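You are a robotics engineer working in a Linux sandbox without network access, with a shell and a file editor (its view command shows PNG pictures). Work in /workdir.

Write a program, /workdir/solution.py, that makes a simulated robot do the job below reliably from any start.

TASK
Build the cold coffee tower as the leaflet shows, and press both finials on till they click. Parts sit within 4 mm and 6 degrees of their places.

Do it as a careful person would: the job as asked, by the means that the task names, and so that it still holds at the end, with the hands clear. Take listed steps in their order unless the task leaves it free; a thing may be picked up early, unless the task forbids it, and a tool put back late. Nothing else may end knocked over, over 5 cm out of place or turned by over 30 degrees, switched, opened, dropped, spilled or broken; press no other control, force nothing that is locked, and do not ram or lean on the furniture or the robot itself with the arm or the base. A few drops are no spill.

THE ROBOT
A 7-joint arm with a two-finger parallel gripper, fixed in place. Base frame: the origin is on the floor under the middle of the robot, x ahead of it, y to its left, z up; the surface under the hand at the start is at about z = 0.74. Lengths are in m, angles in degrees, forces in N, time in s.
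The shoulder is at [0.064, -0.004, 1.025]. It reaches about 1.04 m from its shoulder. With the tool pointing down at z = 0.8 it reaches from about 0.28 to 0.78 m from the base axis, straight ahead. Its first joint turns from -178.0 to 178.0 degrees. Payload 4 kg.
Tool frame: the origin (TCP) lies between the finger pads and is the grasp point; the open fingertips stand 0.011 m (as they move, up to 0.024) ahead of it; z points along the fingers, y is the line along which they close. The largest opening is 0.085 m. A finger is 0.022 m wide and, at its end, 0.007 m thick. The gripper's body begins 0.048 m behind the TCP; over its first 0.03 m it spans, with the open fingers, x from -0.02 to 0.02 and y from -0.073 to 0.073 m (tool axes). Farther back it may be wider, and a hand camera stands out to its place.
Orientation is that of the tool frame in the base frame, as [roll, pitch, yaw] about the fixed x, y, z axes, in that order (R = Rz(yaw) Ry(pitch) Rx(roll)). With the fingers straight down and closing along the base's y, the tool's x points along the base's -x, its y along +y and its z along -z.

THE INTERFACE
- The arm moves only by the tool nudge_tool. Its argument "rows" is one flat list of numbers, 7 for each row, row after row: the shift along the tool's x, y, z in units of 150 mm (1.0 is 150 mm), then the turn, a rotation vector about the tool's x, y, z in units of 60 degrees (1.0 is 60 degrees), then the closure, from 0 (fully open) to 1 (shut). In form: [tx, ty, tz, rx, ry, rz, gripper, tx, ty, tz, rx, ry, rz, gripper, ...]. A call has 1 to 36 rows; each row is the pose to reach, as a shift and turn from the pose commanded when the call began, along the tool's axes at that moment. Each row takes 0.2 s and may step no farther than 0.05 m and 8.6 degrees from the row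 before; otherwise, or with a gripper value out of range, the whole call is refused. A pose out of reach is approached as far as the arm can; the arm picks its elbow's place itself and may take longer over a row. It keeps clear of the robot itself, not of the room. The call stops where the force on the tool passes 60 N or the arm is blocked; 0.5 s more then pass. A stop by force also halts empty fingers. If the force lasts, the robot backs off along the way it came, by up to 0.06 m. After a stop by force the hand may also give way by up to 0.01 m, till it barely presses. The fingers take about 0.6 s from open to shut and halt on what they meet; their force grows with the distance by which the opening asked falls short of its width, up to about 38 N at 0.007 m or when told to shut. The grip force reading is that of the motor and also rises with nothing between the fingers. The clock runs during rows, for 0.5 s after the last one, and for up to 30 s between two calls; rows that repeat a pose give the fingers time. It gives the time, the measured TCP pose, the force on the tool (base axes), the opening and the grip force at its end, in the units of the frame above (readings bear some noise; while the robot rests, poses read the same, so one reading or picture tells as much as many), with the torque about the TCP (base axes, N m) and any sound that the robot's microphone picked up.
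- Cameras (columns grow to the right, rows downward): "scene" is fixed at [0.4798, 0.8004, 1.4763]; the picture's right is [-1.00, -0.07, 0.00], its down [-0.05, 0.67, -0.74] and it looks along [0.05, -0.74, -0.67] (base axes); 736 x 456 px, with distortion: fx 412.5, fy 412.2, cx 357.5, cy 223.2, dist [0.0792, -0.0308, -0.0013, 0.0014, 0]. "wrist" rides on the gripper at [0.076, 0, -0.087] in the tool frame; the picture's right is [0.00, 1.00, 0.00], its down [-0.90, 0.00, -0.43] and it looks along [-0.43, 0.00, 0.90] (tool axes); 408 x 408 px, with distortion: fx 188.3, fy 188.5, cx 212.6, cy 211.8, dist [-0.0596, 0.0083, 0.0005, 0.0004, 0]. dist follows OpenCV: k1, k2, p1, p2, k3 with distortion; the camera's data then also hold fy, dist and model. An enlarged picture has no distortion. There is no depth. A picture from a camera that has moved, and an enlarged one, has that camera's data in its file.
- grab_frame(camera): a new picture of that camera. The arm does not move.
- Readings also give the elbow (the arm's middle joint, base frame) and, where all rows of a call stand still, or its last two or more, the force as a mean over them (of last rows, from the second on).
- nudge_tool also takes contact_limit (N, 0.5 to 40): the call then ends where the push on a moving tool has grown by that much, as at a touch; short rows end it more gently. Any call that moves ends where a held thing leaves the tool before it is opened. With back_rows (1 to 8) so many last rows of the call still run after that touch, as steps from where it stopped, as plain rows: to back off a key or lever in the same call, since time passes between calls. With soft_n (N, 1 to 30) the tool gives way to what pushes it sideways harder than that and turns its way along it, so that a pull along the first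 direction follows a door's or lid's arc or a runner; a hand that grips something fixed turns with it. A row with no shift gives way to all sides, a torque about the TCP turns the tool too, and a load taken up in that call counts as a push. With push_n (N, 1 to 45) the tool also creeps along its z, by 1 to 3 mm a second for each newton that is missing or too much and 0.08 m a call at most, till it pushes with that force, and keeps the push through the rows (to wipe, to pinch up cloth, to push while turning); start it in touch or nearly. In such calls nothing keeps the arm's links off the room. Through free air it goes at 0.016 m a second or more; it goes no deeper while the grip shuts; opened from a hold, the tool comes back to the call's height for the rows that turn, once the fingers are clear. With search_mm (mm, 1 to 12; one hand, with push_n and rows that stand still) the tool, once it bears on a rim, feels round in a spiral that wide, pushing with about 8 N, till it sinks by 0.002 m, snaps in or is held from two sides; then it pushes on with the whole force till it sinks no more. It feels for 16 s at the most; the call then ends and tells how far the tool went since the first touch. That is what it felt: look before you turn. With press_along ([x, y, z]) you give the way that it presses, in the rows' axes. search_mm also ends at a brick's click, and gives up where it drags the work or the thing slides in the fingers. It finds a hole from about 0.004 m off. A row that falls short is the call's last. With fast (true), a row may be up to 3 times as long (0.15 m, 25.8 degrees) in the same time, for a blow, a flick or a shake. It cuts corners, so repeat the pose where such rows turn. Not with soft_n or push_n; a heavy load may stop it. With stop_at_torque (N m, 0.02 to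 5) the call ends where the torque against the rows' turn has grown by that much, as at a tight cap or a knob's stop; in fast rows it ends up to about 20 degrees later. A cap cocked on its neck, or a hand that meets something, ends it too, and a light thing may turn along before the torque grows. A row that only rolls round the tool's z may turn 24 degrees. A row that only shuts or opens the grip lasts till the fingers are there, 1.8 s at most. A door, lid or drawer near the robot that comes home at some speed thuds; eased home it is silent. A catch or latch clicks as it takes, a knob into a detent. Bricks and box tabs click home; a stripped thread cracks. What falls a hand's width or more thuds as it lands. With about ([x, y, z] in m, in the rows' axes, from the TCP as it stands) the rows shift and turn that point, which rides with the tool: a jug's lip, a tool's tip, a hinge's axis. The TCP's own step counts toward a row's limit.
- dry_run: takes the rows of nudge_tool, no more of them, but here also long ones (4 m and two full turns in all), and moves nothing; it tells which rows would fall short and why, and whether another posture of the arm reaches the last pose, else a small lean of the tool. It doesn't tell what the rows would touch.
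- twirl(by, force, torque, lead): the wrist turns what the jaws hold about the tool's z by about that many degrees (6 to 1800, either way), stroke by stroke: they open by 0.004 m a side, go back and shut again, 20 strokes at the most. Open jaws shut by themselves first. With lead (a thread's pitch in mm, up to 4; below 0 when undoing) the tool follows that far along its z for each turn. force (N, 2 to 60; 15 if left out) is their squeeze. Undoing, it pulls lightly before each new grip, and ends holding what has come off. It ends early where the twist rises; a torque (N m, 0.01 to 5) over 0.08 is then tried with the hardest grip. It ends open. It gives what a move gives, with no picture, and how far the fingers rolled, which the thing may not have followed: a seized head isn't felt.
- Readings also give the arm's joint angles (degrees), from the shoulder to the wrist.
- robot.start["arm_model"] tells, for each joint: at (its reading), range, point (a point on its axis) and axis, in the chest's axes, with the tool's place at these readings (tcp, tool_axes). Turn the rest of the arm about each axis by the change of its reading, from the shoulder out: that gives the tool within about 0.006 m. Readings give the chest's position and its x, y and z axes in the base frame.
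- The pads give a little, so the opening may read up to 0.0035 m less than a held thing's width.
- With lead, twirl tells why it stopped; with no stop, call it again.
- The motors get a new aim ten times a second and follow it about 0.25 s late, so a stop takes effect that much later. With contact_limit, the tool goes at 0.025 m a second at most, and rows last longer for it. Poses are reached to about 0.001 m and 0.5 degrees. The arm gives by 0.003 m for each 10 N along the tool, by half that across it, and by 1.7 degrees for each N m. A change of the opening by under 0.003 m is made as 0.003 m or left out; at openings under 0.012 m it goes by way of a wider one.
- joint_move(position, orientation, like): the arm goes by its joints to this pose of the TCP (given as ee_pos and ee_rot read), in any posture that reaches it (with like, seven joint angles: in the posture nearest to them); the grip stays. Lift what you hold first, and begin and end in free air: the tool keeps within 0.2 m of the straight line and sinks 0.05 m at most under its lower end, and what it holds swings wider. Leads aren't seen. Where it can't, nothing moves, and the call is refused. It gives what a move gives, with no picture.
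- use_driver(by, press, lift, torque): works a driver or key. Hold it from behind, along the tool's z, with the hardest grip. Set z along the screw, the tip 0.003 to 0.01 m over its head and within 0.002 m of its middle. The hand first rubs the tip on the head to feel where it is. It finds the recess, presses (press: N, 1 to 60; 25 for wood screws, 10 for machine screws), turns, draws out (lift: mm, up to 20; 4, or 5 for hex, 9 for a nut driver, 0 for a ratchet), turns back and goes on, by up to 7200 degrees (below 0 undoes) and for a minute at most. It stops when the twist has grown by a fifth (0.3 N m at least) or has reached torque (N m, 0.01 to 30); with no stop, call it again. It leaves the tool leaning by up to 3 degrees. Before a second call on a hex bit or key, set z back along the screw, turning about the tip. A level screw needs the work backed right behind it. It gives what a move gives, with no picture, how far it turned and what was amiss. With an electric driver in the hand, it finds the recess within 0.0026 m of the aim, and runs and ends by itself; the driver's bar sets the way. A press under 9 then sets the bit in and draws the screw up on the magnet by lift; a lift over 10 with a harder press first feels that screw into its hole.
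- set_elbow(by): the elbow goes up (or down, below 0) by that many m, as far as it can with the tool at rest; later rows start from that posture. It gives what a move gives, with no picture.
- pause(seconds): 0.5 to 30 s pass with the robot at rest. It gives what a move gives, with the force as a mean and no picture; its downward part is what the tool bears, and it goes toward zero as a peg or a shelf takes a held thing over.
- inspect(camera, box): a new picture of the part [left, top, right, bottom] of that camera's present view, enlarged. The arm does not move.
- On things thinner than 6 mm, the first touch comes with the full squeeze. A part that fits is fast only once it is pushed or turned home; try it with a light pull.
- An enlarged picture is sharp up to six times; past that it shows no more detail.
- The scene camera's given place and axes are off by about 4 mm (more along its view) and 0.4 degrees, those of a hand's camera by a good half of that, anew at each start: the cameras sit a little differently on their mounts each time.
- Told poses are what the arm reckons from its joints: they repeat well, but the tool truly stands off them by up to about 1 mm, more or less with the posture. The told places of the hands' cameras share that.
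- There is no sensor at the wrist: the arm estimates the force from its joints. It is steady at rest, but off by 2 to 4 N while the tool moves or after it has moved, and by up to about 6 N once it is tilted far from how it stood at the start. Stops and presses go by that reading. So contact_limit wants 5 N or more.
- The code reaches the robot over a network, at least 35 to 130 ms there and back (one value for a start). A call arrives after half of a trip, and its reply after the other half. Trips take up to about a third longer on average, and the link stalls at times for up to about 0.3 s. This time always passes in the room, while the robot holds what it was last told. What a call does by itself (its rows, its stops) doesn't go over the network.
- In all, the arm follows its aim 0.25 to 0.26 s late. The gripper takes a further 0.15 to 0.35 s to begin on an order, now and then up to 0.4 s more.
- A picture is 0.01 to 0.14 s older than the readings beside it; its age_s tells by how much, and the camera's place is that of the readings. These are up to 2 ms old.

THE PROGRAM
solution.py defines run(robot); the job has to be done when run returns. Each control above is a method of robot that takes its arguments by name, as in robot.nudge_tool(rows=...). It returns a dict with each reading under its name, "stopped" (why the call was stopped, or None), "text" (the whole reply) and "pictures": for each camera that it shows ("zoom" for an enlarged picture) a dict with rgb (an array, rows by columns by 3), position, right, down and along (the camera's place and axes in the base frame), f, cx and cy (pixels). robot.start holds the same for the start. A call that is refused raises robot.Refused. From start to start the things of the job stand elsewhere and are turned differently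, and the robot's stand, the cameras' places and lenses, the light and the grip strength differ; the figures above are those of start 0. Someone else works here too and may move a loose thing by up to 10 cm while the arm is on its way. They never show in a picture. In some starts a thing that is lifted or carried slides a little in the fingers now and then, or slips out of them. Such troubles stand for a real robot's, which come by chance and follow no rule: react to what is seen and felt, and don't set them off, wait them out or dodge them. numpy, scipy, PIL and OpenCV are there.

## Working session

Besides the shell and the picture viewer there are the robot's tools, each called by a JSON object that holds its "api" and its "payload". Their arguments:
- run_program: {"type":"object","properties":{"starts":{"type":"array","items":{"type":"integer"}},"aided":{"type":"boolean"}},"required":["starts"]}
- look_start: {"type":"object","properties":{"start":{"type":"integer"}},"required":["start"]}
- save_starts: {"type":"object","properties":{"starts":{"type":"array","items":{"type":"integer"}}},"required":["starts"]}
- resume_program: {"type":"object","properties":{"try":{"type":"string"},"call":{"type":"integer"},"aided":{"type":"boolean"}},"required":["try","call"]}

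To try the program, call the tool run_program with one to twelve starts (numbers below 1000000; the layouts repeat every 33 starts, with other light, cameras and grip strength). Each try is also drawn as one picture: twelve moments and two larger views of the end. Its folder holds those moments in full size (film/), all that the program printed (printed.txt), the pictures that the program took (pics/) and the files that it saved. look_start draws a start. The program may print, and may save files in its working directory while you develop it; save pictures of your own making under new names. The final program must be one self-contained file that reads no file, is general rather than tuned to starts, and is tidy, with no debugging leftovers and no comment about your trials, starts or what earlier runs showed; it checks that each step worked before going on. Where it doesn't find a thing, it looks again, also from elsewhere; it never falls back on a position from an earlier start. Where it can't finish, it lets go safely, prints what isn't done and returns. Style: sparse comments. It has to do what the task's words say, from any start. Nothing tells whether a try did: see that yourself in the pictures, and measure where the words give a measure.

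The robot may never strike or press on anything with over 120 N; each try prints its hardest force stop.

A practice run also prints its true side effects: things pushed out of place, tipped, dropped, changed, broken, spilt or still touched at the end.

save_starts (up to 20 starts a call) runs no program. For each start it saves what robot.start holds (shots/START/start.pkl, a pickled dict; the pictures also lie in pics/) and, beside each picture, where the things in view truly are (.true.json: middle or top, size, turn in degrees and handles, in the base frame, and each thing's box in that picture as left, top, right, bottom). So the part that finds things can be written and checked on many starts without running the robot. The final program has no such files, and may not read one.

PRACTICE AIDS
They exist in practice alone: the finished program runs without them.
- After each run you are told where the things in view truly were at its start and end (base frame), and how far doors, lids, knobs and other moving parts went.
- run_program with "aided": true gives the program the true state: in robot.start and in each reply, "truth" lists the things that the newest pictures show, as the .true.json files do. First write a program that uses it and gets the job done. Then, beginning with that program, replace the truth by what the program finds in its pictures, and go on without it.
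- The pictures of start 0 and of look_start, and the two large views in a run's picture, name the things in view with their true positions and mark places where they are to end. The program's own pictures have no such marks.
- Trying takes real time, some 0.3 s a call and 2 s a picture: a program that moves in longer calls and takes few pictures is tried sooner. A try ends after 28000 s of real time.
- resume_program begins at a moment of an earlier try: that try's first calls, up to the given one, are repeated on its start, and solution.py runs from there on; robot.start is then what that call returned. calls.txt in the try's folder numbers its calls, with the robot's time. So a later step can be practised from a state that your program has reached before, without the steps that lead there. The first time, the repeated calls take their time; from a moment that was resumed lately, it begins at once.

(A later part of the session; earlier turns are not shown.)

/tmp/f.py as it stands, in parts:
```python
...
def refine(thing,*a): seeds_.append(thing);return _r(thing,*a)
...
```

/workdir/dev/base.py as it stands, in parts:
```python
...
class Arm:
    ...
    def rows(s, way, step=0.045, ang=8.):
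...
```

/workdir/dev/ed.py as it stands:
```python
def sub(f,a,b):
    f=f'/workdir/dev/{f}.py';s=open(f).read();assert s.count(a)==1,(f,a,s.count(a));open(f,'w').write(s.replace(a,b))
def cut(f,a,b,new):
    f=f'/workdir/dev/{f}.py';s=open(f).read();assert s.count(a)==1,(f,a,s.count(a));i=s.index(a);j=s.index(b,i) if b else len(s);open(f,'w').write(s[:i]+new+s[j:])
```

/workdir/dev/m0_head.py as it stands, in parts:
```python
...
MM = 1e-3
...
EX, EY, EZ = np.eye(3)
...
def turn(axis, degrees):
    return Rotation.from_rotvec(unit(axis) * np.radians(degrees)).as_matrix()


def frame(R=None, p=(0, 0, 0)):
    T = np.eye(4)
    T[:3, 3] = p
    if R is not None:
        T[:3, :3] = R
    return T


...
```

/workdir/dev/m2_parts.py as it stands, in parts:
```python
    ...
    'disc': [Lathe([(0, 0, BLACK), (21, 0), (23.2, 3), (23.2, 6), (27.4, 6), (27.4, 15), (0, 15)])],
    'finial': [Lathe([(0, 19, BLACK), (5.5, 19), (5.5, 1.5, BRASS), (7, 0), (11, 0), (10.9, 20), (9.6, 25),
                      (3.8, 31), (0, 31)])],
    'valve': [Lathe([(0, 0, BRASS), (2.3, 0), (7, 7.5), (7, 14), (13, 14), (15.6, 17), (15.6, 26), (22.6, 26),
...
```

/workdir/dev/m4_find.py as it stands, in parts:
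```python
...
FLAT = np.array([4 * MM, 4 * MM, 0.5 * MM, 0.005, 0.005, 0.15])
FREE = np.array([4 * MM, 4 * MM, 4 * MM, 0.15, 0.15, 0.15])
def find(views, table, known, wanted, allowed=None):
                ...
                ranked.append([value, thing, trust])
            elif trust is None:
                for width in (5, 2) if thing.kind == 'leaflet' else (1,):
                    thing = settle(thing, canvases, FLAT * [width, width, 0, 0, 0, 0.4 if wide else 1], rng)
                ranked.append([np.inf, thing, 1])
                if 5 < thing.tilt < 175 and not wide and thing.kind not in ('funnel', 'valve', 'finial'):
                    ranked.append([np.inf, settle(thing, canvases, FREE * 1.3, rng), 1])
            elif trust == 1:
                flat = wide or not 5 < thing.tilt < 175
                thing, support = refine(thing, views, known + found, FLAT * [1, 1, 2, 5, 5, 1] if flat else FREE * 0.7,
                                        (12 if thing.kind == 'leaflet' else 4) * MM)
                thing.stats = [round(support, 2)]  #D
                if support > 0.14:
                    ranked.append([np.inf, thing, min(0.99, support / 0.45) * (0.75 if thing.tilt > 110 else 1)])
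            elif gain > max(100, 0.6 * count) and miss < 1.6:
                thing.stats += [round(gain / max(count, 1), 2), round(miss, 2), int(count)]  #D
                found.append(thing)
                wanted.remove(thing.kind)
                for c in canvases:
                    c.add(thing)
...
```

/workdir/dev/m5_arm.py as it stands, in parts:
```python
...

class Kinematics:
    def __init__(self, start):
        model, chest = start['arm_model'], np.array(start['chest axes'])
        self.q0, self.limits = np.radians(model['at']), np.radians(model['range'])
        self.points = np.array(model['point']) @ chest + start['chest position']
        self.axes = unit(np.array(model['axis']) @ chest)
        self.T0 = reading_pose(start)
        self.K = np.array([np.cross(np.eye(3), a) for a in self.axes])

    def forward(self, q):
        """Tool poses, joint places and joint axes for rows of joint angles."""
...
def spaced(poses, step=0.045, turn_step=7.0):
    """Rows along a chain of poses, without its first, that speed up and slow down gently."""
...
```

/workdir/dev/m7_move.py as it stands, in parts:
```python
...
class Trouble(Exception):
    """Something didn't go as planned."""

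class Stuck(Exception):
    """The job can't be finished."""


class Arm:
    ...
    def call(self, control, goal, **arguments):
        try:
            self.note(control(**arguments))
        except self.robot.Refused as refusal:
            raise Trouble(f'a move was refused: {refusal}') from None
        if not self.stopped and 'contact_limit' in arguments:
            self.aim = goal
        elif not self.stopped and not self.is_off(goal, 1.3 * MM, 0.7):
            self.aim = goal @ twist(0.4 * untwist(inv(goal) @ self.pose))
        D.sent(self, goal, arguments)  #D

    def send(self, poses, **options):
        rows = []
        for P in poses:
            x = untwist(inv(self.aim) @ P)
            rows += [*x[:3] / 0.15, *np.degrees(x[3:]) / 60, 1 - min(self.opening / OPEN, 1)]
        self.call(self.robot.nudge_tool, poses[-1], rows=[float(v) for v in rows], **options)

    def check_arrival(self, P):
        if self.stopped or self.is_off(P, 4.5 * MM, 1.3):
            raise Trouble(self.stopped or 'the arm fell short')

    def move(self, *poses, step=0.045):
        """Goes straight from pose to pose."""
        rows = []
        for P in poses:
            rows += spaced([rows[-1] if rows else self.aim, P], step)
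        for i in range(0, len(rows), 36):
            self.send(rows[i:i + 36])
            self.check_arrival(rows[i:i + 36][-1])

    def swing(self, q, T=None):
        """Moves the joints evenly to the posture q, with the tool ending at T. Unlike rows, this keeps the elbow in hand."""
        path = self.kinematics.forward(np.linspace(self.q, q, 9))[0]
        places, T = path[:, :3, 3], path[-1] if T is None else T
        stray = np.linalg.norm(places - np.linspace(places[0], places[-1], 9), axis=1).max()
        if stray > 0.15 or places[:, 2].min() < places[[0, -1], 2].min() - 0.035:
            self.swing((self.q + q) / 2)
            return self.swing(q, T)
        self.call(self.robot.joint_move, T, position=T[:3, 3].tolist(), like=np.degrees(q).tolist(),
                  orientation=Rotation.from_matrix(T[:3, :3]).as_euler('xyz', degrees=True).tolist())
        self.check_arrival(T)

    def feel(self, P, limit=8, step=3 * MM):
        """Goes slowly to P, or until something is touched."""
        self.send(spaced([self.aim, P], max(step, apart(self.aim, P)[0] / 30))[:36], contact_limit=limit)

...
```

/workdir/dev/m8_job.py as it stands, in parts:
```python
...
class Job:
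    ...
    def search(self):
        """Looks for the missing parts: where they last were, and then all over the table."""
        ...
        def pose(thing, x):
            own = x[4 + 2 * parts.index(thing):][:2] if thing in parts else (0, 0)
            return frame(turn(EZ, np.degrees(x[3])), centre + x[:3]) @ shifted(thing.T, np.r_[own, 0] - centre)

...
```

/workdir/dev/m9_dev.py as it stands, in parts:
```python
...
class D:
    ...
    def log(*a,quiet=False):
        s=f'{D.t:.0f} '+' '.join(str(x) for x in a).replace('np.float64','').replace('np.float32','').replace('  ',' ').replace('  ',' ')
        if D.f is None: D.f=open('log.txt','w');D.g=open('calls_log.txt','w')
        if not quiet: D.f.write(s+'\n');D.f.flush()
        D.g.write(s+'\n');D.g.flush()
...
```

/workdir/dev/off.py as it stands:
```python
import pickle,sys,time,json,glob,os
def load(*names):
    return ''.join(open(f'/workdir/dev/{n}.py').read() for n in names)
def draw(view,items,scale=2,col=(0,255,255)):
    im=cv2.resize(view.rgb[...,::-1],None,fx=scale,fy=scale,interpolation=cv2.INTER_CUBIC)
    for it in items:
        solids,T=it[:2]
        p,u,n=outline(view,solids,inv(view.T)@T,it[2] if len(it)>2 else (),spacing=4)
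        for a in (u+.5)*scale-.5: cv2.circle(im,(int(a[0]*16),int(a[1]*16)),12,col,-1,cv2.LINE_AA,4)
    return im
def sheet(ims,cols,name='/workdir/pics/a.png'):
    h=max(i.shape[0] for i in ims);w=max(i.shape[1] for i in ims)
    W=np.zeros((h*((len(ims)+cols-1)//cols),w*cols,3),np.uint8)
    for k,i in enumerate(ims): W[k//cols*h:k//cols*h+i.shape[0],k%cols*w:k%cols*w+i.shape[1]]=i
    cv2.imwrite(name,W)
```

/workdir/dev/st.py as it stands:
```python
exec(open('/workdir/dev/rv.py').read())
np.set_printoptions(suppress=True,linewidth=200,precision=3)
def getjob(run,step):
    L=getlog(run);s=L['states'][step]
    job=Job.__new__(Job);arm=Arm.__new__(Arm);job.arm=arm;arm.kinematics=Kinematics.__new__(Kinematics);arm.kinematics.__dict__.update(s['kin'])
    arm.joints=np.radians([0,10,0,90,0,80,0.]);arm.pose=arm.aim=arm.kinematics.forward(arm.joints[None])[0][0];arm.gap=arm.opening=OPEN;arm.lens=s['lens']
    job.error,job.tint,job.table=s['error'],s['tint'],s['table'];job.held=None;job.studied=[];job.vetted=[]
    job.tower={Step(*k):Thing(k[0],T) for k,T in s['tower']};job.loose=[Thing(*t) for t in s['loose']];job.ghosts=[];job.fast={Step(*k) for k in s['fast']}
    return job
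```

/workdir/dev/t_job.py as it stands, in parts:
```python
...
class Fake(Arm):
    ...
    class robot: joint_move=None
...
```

```bash
cd /workdir; ls dev; grep -l STATE dev/*.py dev/*.sh; cat dev/rv.py; head -5 runs/018_start49/calls.txt; grep -n "609\.\|608\." runs/018_start49/calls.txt | head; grep -n "STEP" runs/018_start46/log.txt | tail -4
```

```text
all.sh
base.py
build.py
col0.npz
col1.npz
data.py
ed.py
found
kin0.py
m0_head.py
m1_solids.py
m2_parts.py
m3_fit.py
m4_colour.py
m4_find.py
m5_arm.py
m6_plan.py
m7_move.py
m8_job.py
m9_dev.py
mk_sets.py
off.py
rv.py
sets
shapes0.py
st.py
sum.sh
t1.py
t2.py
t3.py
t4.py
t_cal.py
t_cal2.py
t_chk.py
t_col.py
t_col2.py
t_find.py
t_grip.py
t_grip2.py
t_job.py
t_leaf.py
t_pal.py
t_plan.py
t_seek.py
t_seek2.py
t_shape.py
t_show.py
x_lift.py
x_survey.py
dev/m9_dev.py
exec(open('/workdir/dev/off.py').read()); exec(load('m0_head','m1_solids','m2_parts','m4_colour','m3_fit','m5_arm','data','m4_find','m6_plan','m7_move','m8_job','m9_dev').replace('D.reading(reading)','pass'))
def rundir(a): return glob.glob(f'/workdir/runs/{a}')[0] if '_' in a else sorted(glob.glob(f'/workdir/runs/*_start{a}'))[-1]
def getlog(a): return pickle.load(open(rundir(a)+'/log.pkl','rb'))
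def mkview(d):
    held=d['held'] and Thing(*d['held'])
    v=View(d['pic'],d['error'],d['gap'],d['tint'],held);v.tower={tuple(s):Thing(s[0],T) for s,T in d['tower']};v.loose=[Thing(*t) for t in d['loose']];v.truth=d['truth'];return v
def show(v,scale=1,plain=False):
    things=[*v.tower.values(),*v.loose]
    items=[(t.solids,t.T,screens_for(t,v,things)) for t in things if shows(v,t)]
    if v.held: items.append((v.held.solids,v.tool@v.held.T,hand_screens(v)[:1]))
    return draw(v,[] if plain else items,scale)
if __name__=='__main__' and sys.argv[0].endswith('rv.py'):
    L=getlog(sys.argv[1]);ims=[];sc=float(os.environ.get('S',1))
    for a in sys.argv[2:]:
        im=show(mkview(L['views'][int(a.rstrip('p'))]),sc,a.endswith('p'));cv2.putText(im,a,(3,16),0,.6,(0,0,255),2);ims.append(im)
    sheet(ims,min(len(ims),int(os.environ.get('C',4))))
1 1.2 s nudge_tool
2 6.2 s joint_move
3 11.2 s joint_move
4 11.3 s inspect
5 13.6 s joint_move
363:363 609.0 s nudge_tool
364:364 609.1 s inspect
131:489 STEP 15 finial real 909 cpu 77
148:542 STEP 16 finial real 1004 cpu 83
160:579 STEP 17 valve real 1069 cpu 85
169:616 STEP 18 flask real 1119 cpu 88
```

```bash
cd /workdir; cat > /tmp/tm.py <<'E'
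import re,glob,numpy as np
out=[]
for d in sorted(glob.glob('runs/018_start*')):
    C=[l.split() for l in open(d+'/calls.txt')]
    L=[l for l in open(d+'/calls_log.txt') if ' call ' in l]
    mv=[(float(c[1]),c[3],float(C[i-1][1]) if i else 0) for i,c in enumerate(C) if c[3] in('nudge_tool','joint_move')]
    if len(mv)!=len(L): print(d,len(mv),len(L))
    qp=None;j=0
    for l in L:
        t=float(l.split()[0]);q=np.array(re.search(r'q \[(.*?)\]',l).group(1).split(),float)
        while j<len(mv) and mv[j][0]<t-0.6: j+=1
        if j>=len(mv): break
        if ' 0 rows' in l and qp is not None and mv[j][1]=='joint_move':
            prev=C[[float(c[1]) for c in C].index(mv[j][0])-1]
            out.append((np.abs(q-qp).max(),mv[j][0]-mv[j][2],d[-2:],t,prev[3]))
        qp=q;j+=1
a=np.array([o[:2] for o in out]);r=a[:,1]-a[:,0]/20
print(len(a),np.percentile(r,[1,10,50,90,99]))
for i in np.argsort(-r)[:25]: print(out[i],round(r[i],1))
E
python3 /tmp/tm.py
```

```text
794 [ 0.35  0.55  0.9   2.7  30.25]
(np.float64(84.0), 35.599999999999994, '39', 78.0, 'inspect') 31.4
(np.float64(58.0), 34.0, '44', 71.0, 'inspect') 31.1
(np.float64(42.0), 32.800000000000004, '37', 73.0, 'inspect') 30.7
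(np.float64(49.0), 33.00000000000001, '52', 67.0, 'inspect') 30.6
(np.float64(60.0), 33.5, '47', 70.0, 'inspect') 30.5
(np.float64(79.0), 34.300000000000004, '46', 75.0, 'inspect') 30.4
(np.float64(88.0), 34.7, '38', 76.0, 'inspect') 30.3
(np.float64(73.0), 33.900000000000006, '51', 74.0, 'inspect') 30.3
(np.float64(43.0), 32.400000000000006, '40', 68.0, 'inspect') 30.3
(np.float64(89.0), 34.699999999999996, '36', 71.0, 'inspect') 30.2
(np.float64(82.0), 34.300000000000004, '49', 73.0, 'inspect') 30.2
(np.float64(40.0), 31.400000000000006, '43', 66.0, 'inspect') 29.4
(np.float64(63.0), 13.400000000000006, '43', 85.0, 'inspect') 10.3
(np.float64(22.0), 6.5, '49', 217.0, 'inspect') 5.4
(np.float64(27.0), 6.699999999999989, '44', 241.0, 'inspect') 5.3
(np.float64(58.0), 7.800000000000011, '51', 237.0, 'inspect') 4.9
(np.float64(42.0), 6.900000000000006, '49', 256.0, 'inspect') 4.8
(np.float64(16.0), 5.399999999999977, '37', 216.0, 'inspect') 4.6
(np.float64(30.0), 5.899999999999977, '39', 275.0, 'inspect') 4.4
(np.float64(52.0), 6.900000000000091, '38', 611.0, 'inspect') 4.3
(np.float64(25.0), 5.5, '36', 235.0, 'inspect') 4.2
(np.float64(66.0), 7.5, '47', 502.0, 'inspect') 4.2
(np.float64(42.0), 6.2000000000000455, '44', 359.0, 'inspect') 4.1
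(np.float64(24.0), 5.300000000000011, '51', 347.0, 'inspect') 4.1
(np.float64(73.0), 7.7000000000000455, '43', 517.0, 'inspect') 4.1
```

```bash
cd /workdir; cat >> /tmp/tm.py <<'E'
print()
o2=[o for o in out if o[4]=='joint_move']
a=np.array([o[:2] for o in o2]);r=a[:,1]-a[:,0]/20
print(len(a),np.percentile(r,[0,1,10,50,90,99,100]))
for i in np.argsort(-r)[:8]: print(o2[i],round(r[i],1))
o2=[o for o in out if o[4]=='nudge_tool']
a=np.array([o[:2] for o in o2]);r=a[:,1]-a[:,0]/20
print(len(a),np.percentile(r,[0,1,10,50,90,99,100]))
for i in np.argsort(-r)[:8]: print(o2[i],round(r[i],1))
E
python3 /tmp/tm.py | tail -19
```

```text
25 [0.1  0.16 0.37 0.7  0.85 0.85 0.85]
(np.float64(37.0), 2.7000000000000455, '43', 707.0, 'joint_move') 0.9
(np.float64(51.0), 3.400000000000034, '40', 378.0, 'joint_move') 0.9
(np.float64(53.0), 3.5, '36', 589.0, 'joint_move') 0.8
(np.float64(39.0), 2.7999999999999545, '49', 558.0, 'joint_move') 0.8
(np.float64(36.0), 2.6000000000000227, '43', 559.0, 'joint_move') 0.8
(np.float64(43.0), 2.900000000000091, '51', 525.0, 'joint_move') 0.8
(np.float64(39.0), 2.7000000000000455, '43', 598.0, 'joint_move') 0.8
(np.float64(49.0), 3.2000000000000455, '47', 543.0, 'joint_move') 0.8
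305 [0.15  0.35  0.55  0.8   1.15  2.396 2.95 ]
(np.float64(119.0), 8.900000000000006, '46', 220.0, 'nudge_tool') 3.0
(np.float64(78.0), 6.599999999999909, '37', 540.0, 'nudge_tool') 2.7
(np.float64(124.0), 8.599999999999966, '38', 283.0, 'nudge_tool') 2.4
(np.float64(88.0), 6.7999999999999545, '37', 502.0, 'nudge_tool') 2.4
(np.float64(34.0), 4.0, '46', 645.0, 'nudge_tool') 2.3
(np.float64(19.0), 2.8000000000000114, '38', 91.0, 'nudge_tool') 1.9
(np.float64(33.0), 3.5, '46', 930.0, 'nudge_tool') 1.8
(np.float64(31.0), 3.2999999999999545, '46', 730.0, 'nudge_tool') 1.7
```

```bash
cd /workdir; export OMP_NUM_THREADS=1 OPENBLAS_NUM_THREADS=1; grep -nE "finial" runs/018_start40/log.txt | head -40 | cut -c1-170; cat dev/t_seek.py dev/t_seek2.py dev/t_grip.py dev/t_grip2.py dev/mk_sets.py; ls -la dev/sets
```

```text
162:593 STEP 15 finial real 999 cpu 80
163:593  seek ['finial'] [0.332 0.368 0.752] 0.04187999515348362
164:602  found finial [0.334 0.369 0.75 ] 69 0.18 3.76 0.19 6705
165:602  seek ['finial'] [0.753 0.387 0.751] 0.04187999515348362
166:612  found finial [0.753 0.387 0.749] 89 0.32 4.1 0.03 6799
167:612  take finial c3.9 lean -55 [ 1. 15. 26.] q [ 67. 41. 6. 110. 20. 26. -88.]
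168:620  relocate finial s0.21 [-0.7 -0.5 0. ] 0.3deg v94
169:622  relocate finial s0.20 [-0.6 0.7 0. ] 9.5deg v95
201:687 TROUBLE the finial does not go home
202:687 TROUBLE no place to set the finial down
203:687 TROUBLE no place to set the finial down
204:687 TROUBLE no place to set the finial down
205:687 TROUBLE no place to set the finial down
206:687 TROUBLE no place to set the finial down
207:687 TROUBLE no place to set the finial down
208:687 TROUBLE no place to set the finial down
209:687 TROUBLE no place to set the finial down
210:687 TROUBLE no place to set the finial down
211:687 TROUBLE no place to set the finial down
212:687 TROUBLE no place to set the finial down
213:687 TROUBLE no place to set the finial down
214:687 TROUBLE no place to set the finial down
215:687 TROUBLE no place to set the finial down
216:687 STUCK the finial failed too often
exec(open('/workdir/dev/st.py').read())
def redo(S,s):
    views=[mkview(d) for d in s['data']];v=views[-1];things=[*v.tower.values(),*v.loose]
    allowed=np.linalg.norm(np.indices(CELLS).transpose(1,2,0)*CELL+CORNER-s['spot'][:2],axis=2)<1.3*s['radius']
    return views,things,find(views,S['table'],things,s['kinds'],allowed)
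if sys.argv[0].endswith('t_seek.py'):
  for f in sorted(glob.glob('dev/sets/*.pkl'))[int(sys.argv[1])::2]:
    S=pickle.load(open(f,'rb'));out=[]
    for s in S['seeks']:
        if len(s['views'])<2: continue
        t0=time.time();views,things,F=redo(S,s);D.things=views[-1].truth
        for th in F:
            c=[(np.linalg.norm(np.array(t['centre'])-carry(th.T,EZ*t['size'][2]/2))*1e3,t['tilt']) for t in D.things if NAME.get(t['name'],t['name'])==th.kind]
            e=min(c) if c and min(c)[0]<30 else None
            pickle.dump((f[9:-4],s['views'][0],th.kind,th.tilt,th.stats[0],e,time.time()-t0,th.T),open(f'/tmp/seek{sys.argv[1]}.pkl','ab'))
        if not F: print('none',f[9:-4],s['views'],s['kinds'],s['found'])
import pickle,numpy as np
R=[]
for k in(0,1):
    f=open(f'/tmp/seek{k}.pkl','rb')
    while f.peek(1): R.append(pickle.load(f))
print(len(R),'cpu',np.percentile([r[6] for r in R],[50,100]).round(1))
for k in sorted({r[2] for r in R}): print(k,' '.join(f'{r[3]:.0f}/{r[4]*100:.0f}'+(f'({r[5][0]:.0f},{r[3]-r[5][1]:.0f})' if r[5] and (r[5][0]>2.5 or abs(r[3]-r[5][1])>2.5) else '') for r in R if r[2]==k))
exec(open('/workdir/dev/st.py').read())
from collections import defaultdict
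files=sorted(glob.glob('dev/sets/*.pkl'));k=int(sys.argv[1]);R=[]
for f in files[k::2]:
    for i,d in pickle.load(open(f,'rb'))['held']:
        v=mkview(d);job=Job.__new__(Job);job.held=v.held;job.error=d['error'];before=v.held;D.log=lambda *a,**k:0
        s=job.fit_grip(v);th=Thing(before.kind,v.tool@job.held.T)
        c=[np.array(t['centre'])-carry(th.T,EZ*t['size'][2]/2) for t in d['truth'] if NAME.get(t['name'],t['name'])==th.kind]
        e=min(c,key=np.linalg.norm)*1e3 if c else None
        R.append((f[9:-4],i,th.kind,s,np.r_[(job.held.middle-before.middle)*1e3,np.degrees(untwist(job.held.T@inv(before.T))[4])],e if e is not None and np.linalg.norm(e)<40 else None,angle(v.tool[:3,2],-EZ)))
pickle.dump(R,open(f'/tmp/grip{k}.pkl','wb'))
import pickle,numpy as np
np.set_printoptions(precision=1,suppress=True)
R=pickle.load(open('/tmp/grip0.pkl','rb'))+pickle.load(open('/tmp/grip1.pkl','rb'))
for k in sorted({r[2] for r in R}):
    r=[x for x in R if x[2]==k];m=np.array([x[4] for x in r]);e=np.array([x[5] for x in r if x[5] is not None]).reshape(-1,3)
    print(k,len(r),'s %.2f min %.2f'%(np.median([x[3] for x in r]),min(x[3] for x in r)),'move',np.median(m,0),'sd',m.std(0),*(('xy',np.percentile(np.hypot(*e.T[:2]),[50,90,100]),'z',np.percentile(e[:,2],[0,50,100])) if len(e) else ()))
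for x in R:
    if np.linalg.norm(x[4][:3])>3.5 or abs(x[4][3])>4 or x[5] is not None and (np.hypot(*x[5][:2])>2.8 or abs(x[5][2])>3): print(x[0][1:].replace('_start',':'),x[1],x[2],'%.2f'%x[3],x[4],x[5],round(x[6]))
# collects held-part views and seek groups from runs into /workdir/dev/sets/*.pkl
exec(open('/workdir/dev/st.py').read())
import re
os.makedirs('dev/sets',exist_ok=True)
for d in sorted(glob.glob('runs/0[1-9][0-9]_*')):
    run=d[5:]
    if int(run[:3])<15 or not os.path.exists(d+'/log.pkl') or os.path.exists(f'dev/sets/{run}.pkl'): continue
    L=getlog(run);held=[];seeks=[];cur=None;last=None
    for l in open(d+'/calls_log.txt'):
        m=re.search(r' view (\d+)',l)
        if m:
            last=int(m[1])
            if cur: cur['views'].append(last)
        elif ' grip s' in l: held.append((last,L['views'][last]))
        elif ' seek ' in l:
            m=re.search(r"seek (\[.*?\]) \[(.*?)\] ([\d.]+)",l);cur=dict(kinds=eval(m[1]),spot=np.array(m[2].split(),float),radius=float(m[3]),views=[],found=[]);seeks.append(cur)
        elif cur and ' found ' in l: cur['found'].append(l.strip());cur['done']=1
        elif re.search(' take |STEP|search all|TROUBLE',l): cur=None
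    for s in seeks: s['data']=[L['views'][i] for i in s['views']]
    pickle.dump(dict(held=held,seeks=seeks,table=L['table']),open(f'dev/sets/{run}.pkl','wb'))
total 412540
drwxr-xr-x 2 agent agent     4096 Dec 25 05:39 .
drwxr-xr-x 4 agent agent     4096 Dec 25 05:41 ..
-rw-r--r-- 1 agent agent 13720474 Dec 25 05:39 015_start0.pkl
-rw-r--r-- 1 agent agent 18779741 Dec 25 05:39 015_start1.pkl
-rw-r--r-- 1 agent agent 13720335 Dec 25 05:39 015_start2.pkl
-rw-r--r-- 1 agent agent 68864708 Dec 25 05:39 015_start8.pkl
-rw-r--r-- 1 agent agent 23838857 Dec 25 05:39 016_start12.pkl
-rw-r--r-- 1 agent agent 16250498 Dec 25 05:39 016_start15.pkl
-rw-r--r-- 1 agent agent 12708694 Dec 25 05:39 016_start17.pkl
-rw-r--r-- 1 agent agent 15238484 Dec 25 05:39 016_start27.pkl
-rw-r--r-- 1 agent agent 16250304 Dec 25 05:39 016_start30.pkl
-rw-r--r-- 1 agent agent  9672158 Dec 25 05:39 016_start6.pkl
-rw-r--r-- 1 agent agent 15744032 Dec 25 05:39 016_start8.pkl
-rw-r--r-- 1 agent agent 17768736 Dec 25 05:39 016_start9.pkl
-rw-r--r-- 1 agent agent 11696242 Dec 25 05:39 018_start36.pkl
-rw-r--r-- 1 agent agent 11696652 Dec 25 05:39 018_start37.pkl
-rw-r--r-- 1 agent agent 12708472 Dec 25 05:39 018_start38.pkl
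-rw-r--r-- 1 agent agent 13214148 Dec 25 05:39 018_start39.pkl
-rw-r--r-- 1 agent agent 17767305 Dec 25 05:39 018_start40.pkl
-rw-r--r-- 1 agent agent 11696241 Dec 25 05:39 018_start43.pkl
-rw-r--r-- 1 agent agent 12708163 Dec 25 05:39 018_start44.pkl
-rw-r--r-- 1 agent agent 29407722 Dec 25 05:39 018_start46.pkl
-rw-r--r-- 1 agent agent 11696652 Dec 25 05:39 018_start47.pkl
-rw-r--r-- 1 agent agent 14732157 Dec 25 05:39 018_start49.pkl
-rw-r--r-- 1 agent agent 15238234 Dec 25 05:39 018_start51.pkl
-rw-r--r-- 1 agent agent 17262181 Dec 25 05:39 018_start52.pkl
```

```bash
cd /workdir; export OMP_NUM_THREADS=1 OPENBLAS_NUM_THREADS=1; S=0.8 C=4 python3 dev/rv.py 018_start40 90p 91p 92p 93p 95p 96p 97p 98p; grep -n "view" runs/018_start40/calls_log.txt | sed -n 89,99p
```

```text
589:583  view 88
598:593  view 89
605:600  view 90
607:602  view 91
612:608  view 92
615:612  view 93
620:620  view 94
624:622  view 95
638:641  view 96
651:649  view 97
664:656  view 98
```

View /workdir/pics/a.png

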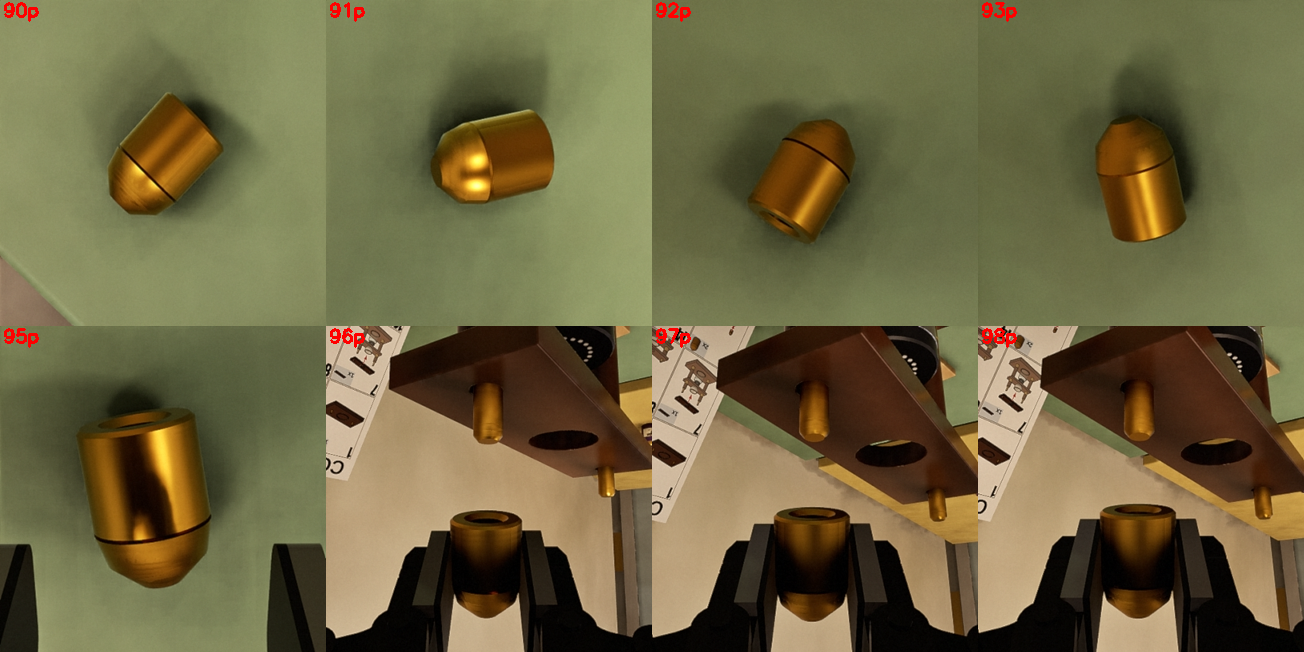

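```bash
cd /workdir; export OMP_NUM_THREADS=1 OPENBLAS_NUM_THREADS=1; cat > /tmp/e1.py <<'E'
from ed import *
sub('m2_parts',"""(7, 0), (11, 0), (10.9, 20), (9.6, 25),
                      (3.8, 31), (0, 31)])],""","""(7, 0), (11, 0), (11, 19.7), (10.7, 20.1),
                      (9.8, 24.3), (9.1, 25.6), (3.8, 31), (0, 31)])],""")
sub('m4_find',"""                flat = wide or not 5 < thing.tilt < 175
                thing, support = refine(thing, views, known + found, FLAT * [1, 1, 2, 5, 5, 1] if flat else FREE * 0.7,
                                        (12 if thing.kind == 'leaflet' else 4) * MM)
""","""                priors = [(FLAT * [1, 1, 2, 5, 5, 1], 12 if thing.kind == 'leaflet' else 4)]
                if 5 < thing.tilt < 175 and not wide:
                    priors += [(FREE * 0.7, 2), (FREE * 0.7, 4)]
                fits = [refine(thing, views, known + found, spread, reach * MM) for spread, reach in priors]
                thing, support = max(fits, key=lambda f: f[1] + 0.02 * (f is fits[0]))
""")
sub('m7_move','''class Stuck(Exception):''','''class Refusal(Trouble):
    """The robot would not make a move."""


class Stuck(Exception):''')
sub('m7_move',"raise Trouble(f'a move was refused: {refusal}') from None","raise Refusal(f'a move was refused: {refusal}') from None")
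cut('m7_move','    def move(self','    def feel(','''    def follow(self, rows):
        for i in range(0, len(rows), 36):
            self.send(rows[i:i + 36])
            self.check_arrival(rows[i:i + 36][-1])

    def move(self, *poses, step=0.045):
        """Goes straight from pose to pose."""
        self.follow([P for leg in zip((self.aim, *poses), poses) for P in spaced(leg, step)])

    def swing(self, q, T=None):
        """Moves the joints evenly to the posture q, with the tool ending at T. Rows let the elbow wander,
        so they serve only for short stretches on which the move by joints is refused."""
        start = self.q
        path = self.kinematics.forward(np.linspace(start, q, 9))[0]
        places, T = path[:, :3, 3], path[-1] if T is None else T
        stray = np.linalg.norm(places - np.linspace(places[0], places[-1], 9), axis=1).max()
        if stray < 0.15 and places[:, 2].min() > places[[0, -1], 2].min() - 0.035:
            R = Rotation.from_matrix(T[:3, :3]).as_matrix()
            yaw = np.degrees(np.arctan2(R[1, 0], R[0, 0]))
            R = turn(EZ, -yaw) @ R
            try:
                self.call(self.robot.joint_move, T, position=T[:3, 3].tolist(), like=np.degrees(q).tolist(),
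                          orientation=np.degrees(np.arctan2([-R[1, 2], -R[2, 0]], [R[1, 1], R[0, 0]])).tolist() + [float(yaw)])
                return self.check_arrival(T)
            except Refusal:
                D.log('REFUSED', np.degrees(start).round(), np.degrees(q).round(), T[:3, 3].round(3))  #D
                if np.abs(q - start).max() < 0.5:
                    return self.follow(spaced([self.aim, *path[1:-1], T], 0.035, 5))
        self.swing((start + q) / 2)
        self.swing(q, T)

''')
sub('m7_move',"""            R = Rotation.from_matrix(T[:3, :3]).as_matrix()
            yaw = np.degrees(np.arctan2(R[1, 0], R[0, 0]))
            R = turn(EZ, -yaw) @ R
""","")
sub('m7_move',"""like=np.degrees(q).tolist(),
                          orientation=np.degrees(np.arctan2([-R[1, 2], -R[2, 0]], [R[1, 1], R[0, 0]])).tolist() + [float(yaw)])""","""orientation=roll_pitch_yaw(T),
                          like=np.degrees(q).tolist())""")
sub('m5_arm','''class Kinematics:''','''def roll_pitch_yaw(T):
    yaw = np.arctan2(T[1, 0], T[0, 0])
    R = turn(EZ, -np.degrees(yaw)) @ T[:3, :3]
    return np.degrees([np.arctan2(-R[1, 2], R[1, 1]), np.arctan2(-R[2, 0], R[0, 0]), yaw]).tolist()


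class Kinematics:''')
E
cd dev; PYTHONPATH=. python3 /tmp/e1.py; cd ..; cat > /tmp/t.py <<'E'
exec(open('/workdir/dev/st.py').read())
m=0
for R in list(Rotation.random(200).as_matrix())+[turn(EY,90)@turn(EX,33),turn(EZ,12)@turn(EY,-90)@turn(EX,33)]:
    m=max(m,np.abs(Rotation.from_euler('xyz',roll_pitch_yaw(frame(R)),degrees=True).as_matrix()-R).max())
print(m)
E
python3 /tmp/t.py; rm -f /tmp/seek?.pkl; (python3 dev/t_seek.py 0 & python3 dev/t_seek.py 1; wait); python3 dev/t_seek2.py
```

```text
8.049116928532385e-16
none 015_start8 [95, 96, 97, 98, 99, 100, 101, 102, 103, 104, 105, 106, 107, 108, 109] ['finial'] []
none 015_start8 [110, 111, 112, 113, 114, 115, 116, 117, 118, 119, 120, 121, 122, 123, 124] ['finial'] []
none 015_start8 [125, 126, 127, 128, 129, 130, 131, 132, 133, 134, 135, 136, 137, 138, 139] ['finial'] []
none 015_start8 [140, 141, 142, 143, 144, 145, 146, 147, 148, 149, 150, 151, 152, 153, 154] ['finial'] []
none 015_start8 [155, 156, 157, 158, 159, 160, 161, 162, 163, 164, 165, 166, 167, 168, 169] ['finial'] []
none 015_start8 [170, 171, 172, 173, 174, 175, 176, 177, 178, 179, 180, 181, 182, 183, 184] ['finial'] []
none 015_start8 [185, 186, 187, 188, 189, 190, 191, 192, 193, 194, 195, 196, 197, 198, 199] ['finial'] []
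128 cpu [1.1 3.5]
basket 84/42 84/31 1/37(3,1) 53/32 52/32
beaker 46/27 46/24 90/29 90/32 90/24 90/25 90/26
carafe 1/48 0/49
disc 1/55
finial 88/38 90/30 90/30 88/42 89/41 89/39 88/34 90/35 89/39 90/40 89/40 89/36 88/46 88/47 88/34 88/36 89/46 90/50 89/43 89/45 88/38 89/35 89/32 88/36 89/38 89/48 89/36 1/48 90/44 89/44 88/45 88/37 90/38 89/32 88/36 89/36 88/38 88/40 88/41 91/31 88/40 88/34 90/31 88/40 88/41 89/30 90/35 89/34 89/39 89/36 88/43 92/32 92/33 0/36 89/43 90/52 90/45 90/45
flask 59/21 59/23 91/30 0/29 0/28 0/28 58/26 58/24 58/22 90/24 58/22 58/23 58/23 59/23 57/20 58/21 57/18 57/18 58/19 58/22 57/20
funnel 56/42 54/45 53/40 53/50 0/50 56/44
lid 1/45
long post 1/48
shelf 0/61 0/54 1/55 1/68 0/60 1/54
short post 90/34 88/36 90/33 90/38 90/38 90/50 90/43 90/43 89/34 90/38 90/42 91/45 89/41 90/47 90/45 71/34
valve 53/42 180/47 180/40 92/28
```

```bash
cd /workdir; export OMP_NUM_THREADS=1 OPENBLAS_NUM_THREADS=1; time (python3 dev/t_grip.py 0 & python3 dev/t_grip.py 1; wait); python3 dev/t_grip2.py
```

```text
basket 24 s 0.29 min 0.21 move [-0.8 -0.   0.6 -0.6] sd [1.3 0.1 1.3 2.5] xy [0.8 1.3 5.2] z [-2.6  0.4  3.4]
beaker 25 s 0.25 min 0.16 move [-0.6  0.   1.  -0.5] sd [0.6 0.1 0.8 1. ] xy [0.9 1.4 2.1] z [-0.   0.9  1.7]
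carafe 24 s 0.32 min 0.24 move [-0.2 -0.   0.2  0.4] sd [0.7 0.1 0.4 0.3] xy [1.4 1.9 2. ] z [-1.   0.1  0.8]
disc 24 s 0.32 min 0.23 move [-0.9 -0.   1.1  0. ] sd [0.5 0.1 0.4 0.4] xy [0.8 1.2 1.9] z [-0.5  0.5  1.6]
finial 53 s 0.28 min 0.20 move [-0.2 -0.   0.2 -0.2] sd [0.6 0.1 0.5 1.7]
flask 31 s 0.26 min 0.18 move [-0.6 -0.   1.1 -0.3] sd [0.7 0.1 0.6 0.3]
funnel 24 s 0.32 min 0.25 move [-0.2  0.   0.2 -0.4] sd [0.5 0.1 0.7 0.4] xy [0.8 1.6 2.3] z [-1.6 -0.3  0.6]
lid 19 s 0.32 min 0.25 move [-0.6 -0.   0.8 -0.2] sd [0.6 0.1 0.9 0.4]
long post 50 s 0.37 min 0.23 move [-0.3  0.   0.2 -0.3] sd [0.5 0.1 0.7 0.2] xy [0.9 1.4 1.9] z [-1.2  0.4  1.2]
medium post 48 s 0.31 min 0.20 move [-0.3 -0.   0.3 -0.3] sd [0.6 0.1 0.6 0.2] xy [0.8 1.3 3. ] z [-0.5  0.5  3.5]
shelf 72 s 0.47 min 0.35 move [-0.5  0.   1.1 -0.3] sd [0.5 0.  1.4 0.2] xy [0.7 1.2 2.1] z [-0.2  0.9  1.6]
short post 56 s 0.31 min 0.17 move [-0.3 -0.   0.6 -0.5] sd [1.  0.1 2.4 0.9] xy [0.9 2.9 4.8] z [-21.2   0.2   1.8]
valve 21 s 0.42 min 0.34 move [-0.6 -0.   1.1  0.4] sd [0.7 0.  0.7 0.4] xy [0.5 1.1 1.2] z [-0.4  0.8  1.7]
15:0 67 shelf 0.51 [-0.8  0.1  7.4 -0.3] [ 0.4 -0.   1.3] 0
16:12 54 short post 0.36 [-0.1 -0.   3.5  0.2] [-1.2 -3.8 -1.2] 78
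16:12 55 short post 0.36 [ 0.   0.  -0.1  0.1] [-0.9 -2.9 -0.8] 78
16:12 56 short post 0.35 [-0. -0.  0.  0.] [-1.5 -4.  -1.1] 78
16:12 65 short post 0.31 [-3.5 -0.1  4.3 -1.7] [-0.4  3.5 -1.3] 78
16:12 66 short post 0.31 [ 0.1 -0.  -0.2  0. ] [ 0.3  2.8 -0.8] 76
16:12 67 short post 0.31 [ 0.  -0.  -0.1  0. ] [-0.3  3.  -1.2] 76
16:12 83 basket 0.26 [-2.   0.   4.3  1.8] [-0.1 -0.6  3.4] 0
16:12 99 shelf 0.42 [ 0.5  0.   7.4 -0.8] [ 0.5 -0.1  1. ] 0
16:12 107 finial 0.33 [-1.8 -0.1  2.2 -4.6] None 55
16:12 127 lid 0.26 [ 0.1 -0.3  4.4 -1.2] None 24
16:8 51 shelf 0.56 [-1.  -0.   7.5  0.1] [-0.3  0.1  1.3] 0
16:8 61 basket 0.37 [-2.1  0.2  3.8  0.8] [-1.2 -0.5  2.9] 12
18:40 96 finial 0.24 [-1.4 -0.1  0.4 -8.7] None 55
18:40 101 finial 0.23 [ 0.6 -0.  -0.9  7. ] None 46
15:8 67 basket 0.38 [-2.1  0.   3.8  0.5] [-0.6 -0.3  2.4] 12
16:27 54 beaker 0.24 [-0.6  0.2  2.2  4.1] [-0.3 -0.2  0.4] 55
18:37 43 shelf 0.45 [-1.   0.   6.  -0.4] [0.5 0.7 0.9] 0
18:39 28 medium post 0.31 [-3.4  0.   3.8  0.2] [ 2.4 -1.8  3.5] 12
18:49 35 short post 0.17 [ 3.9 -0.4  4.9 -6.8] [ -4.5  -1.6 -21.2] 0
18:49 36 short post 0.40 [-3.7  0.3 17.3 -0.7] [-0.6 -0.8 -0.9] 7
18:52 62 basket 0.33 [ 4.8 -0.   0.1 11.1] [-4.1  3.2 -2.6] 35
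real	0m42.808s
user	1m22.114s
sys	0m0.634s
```

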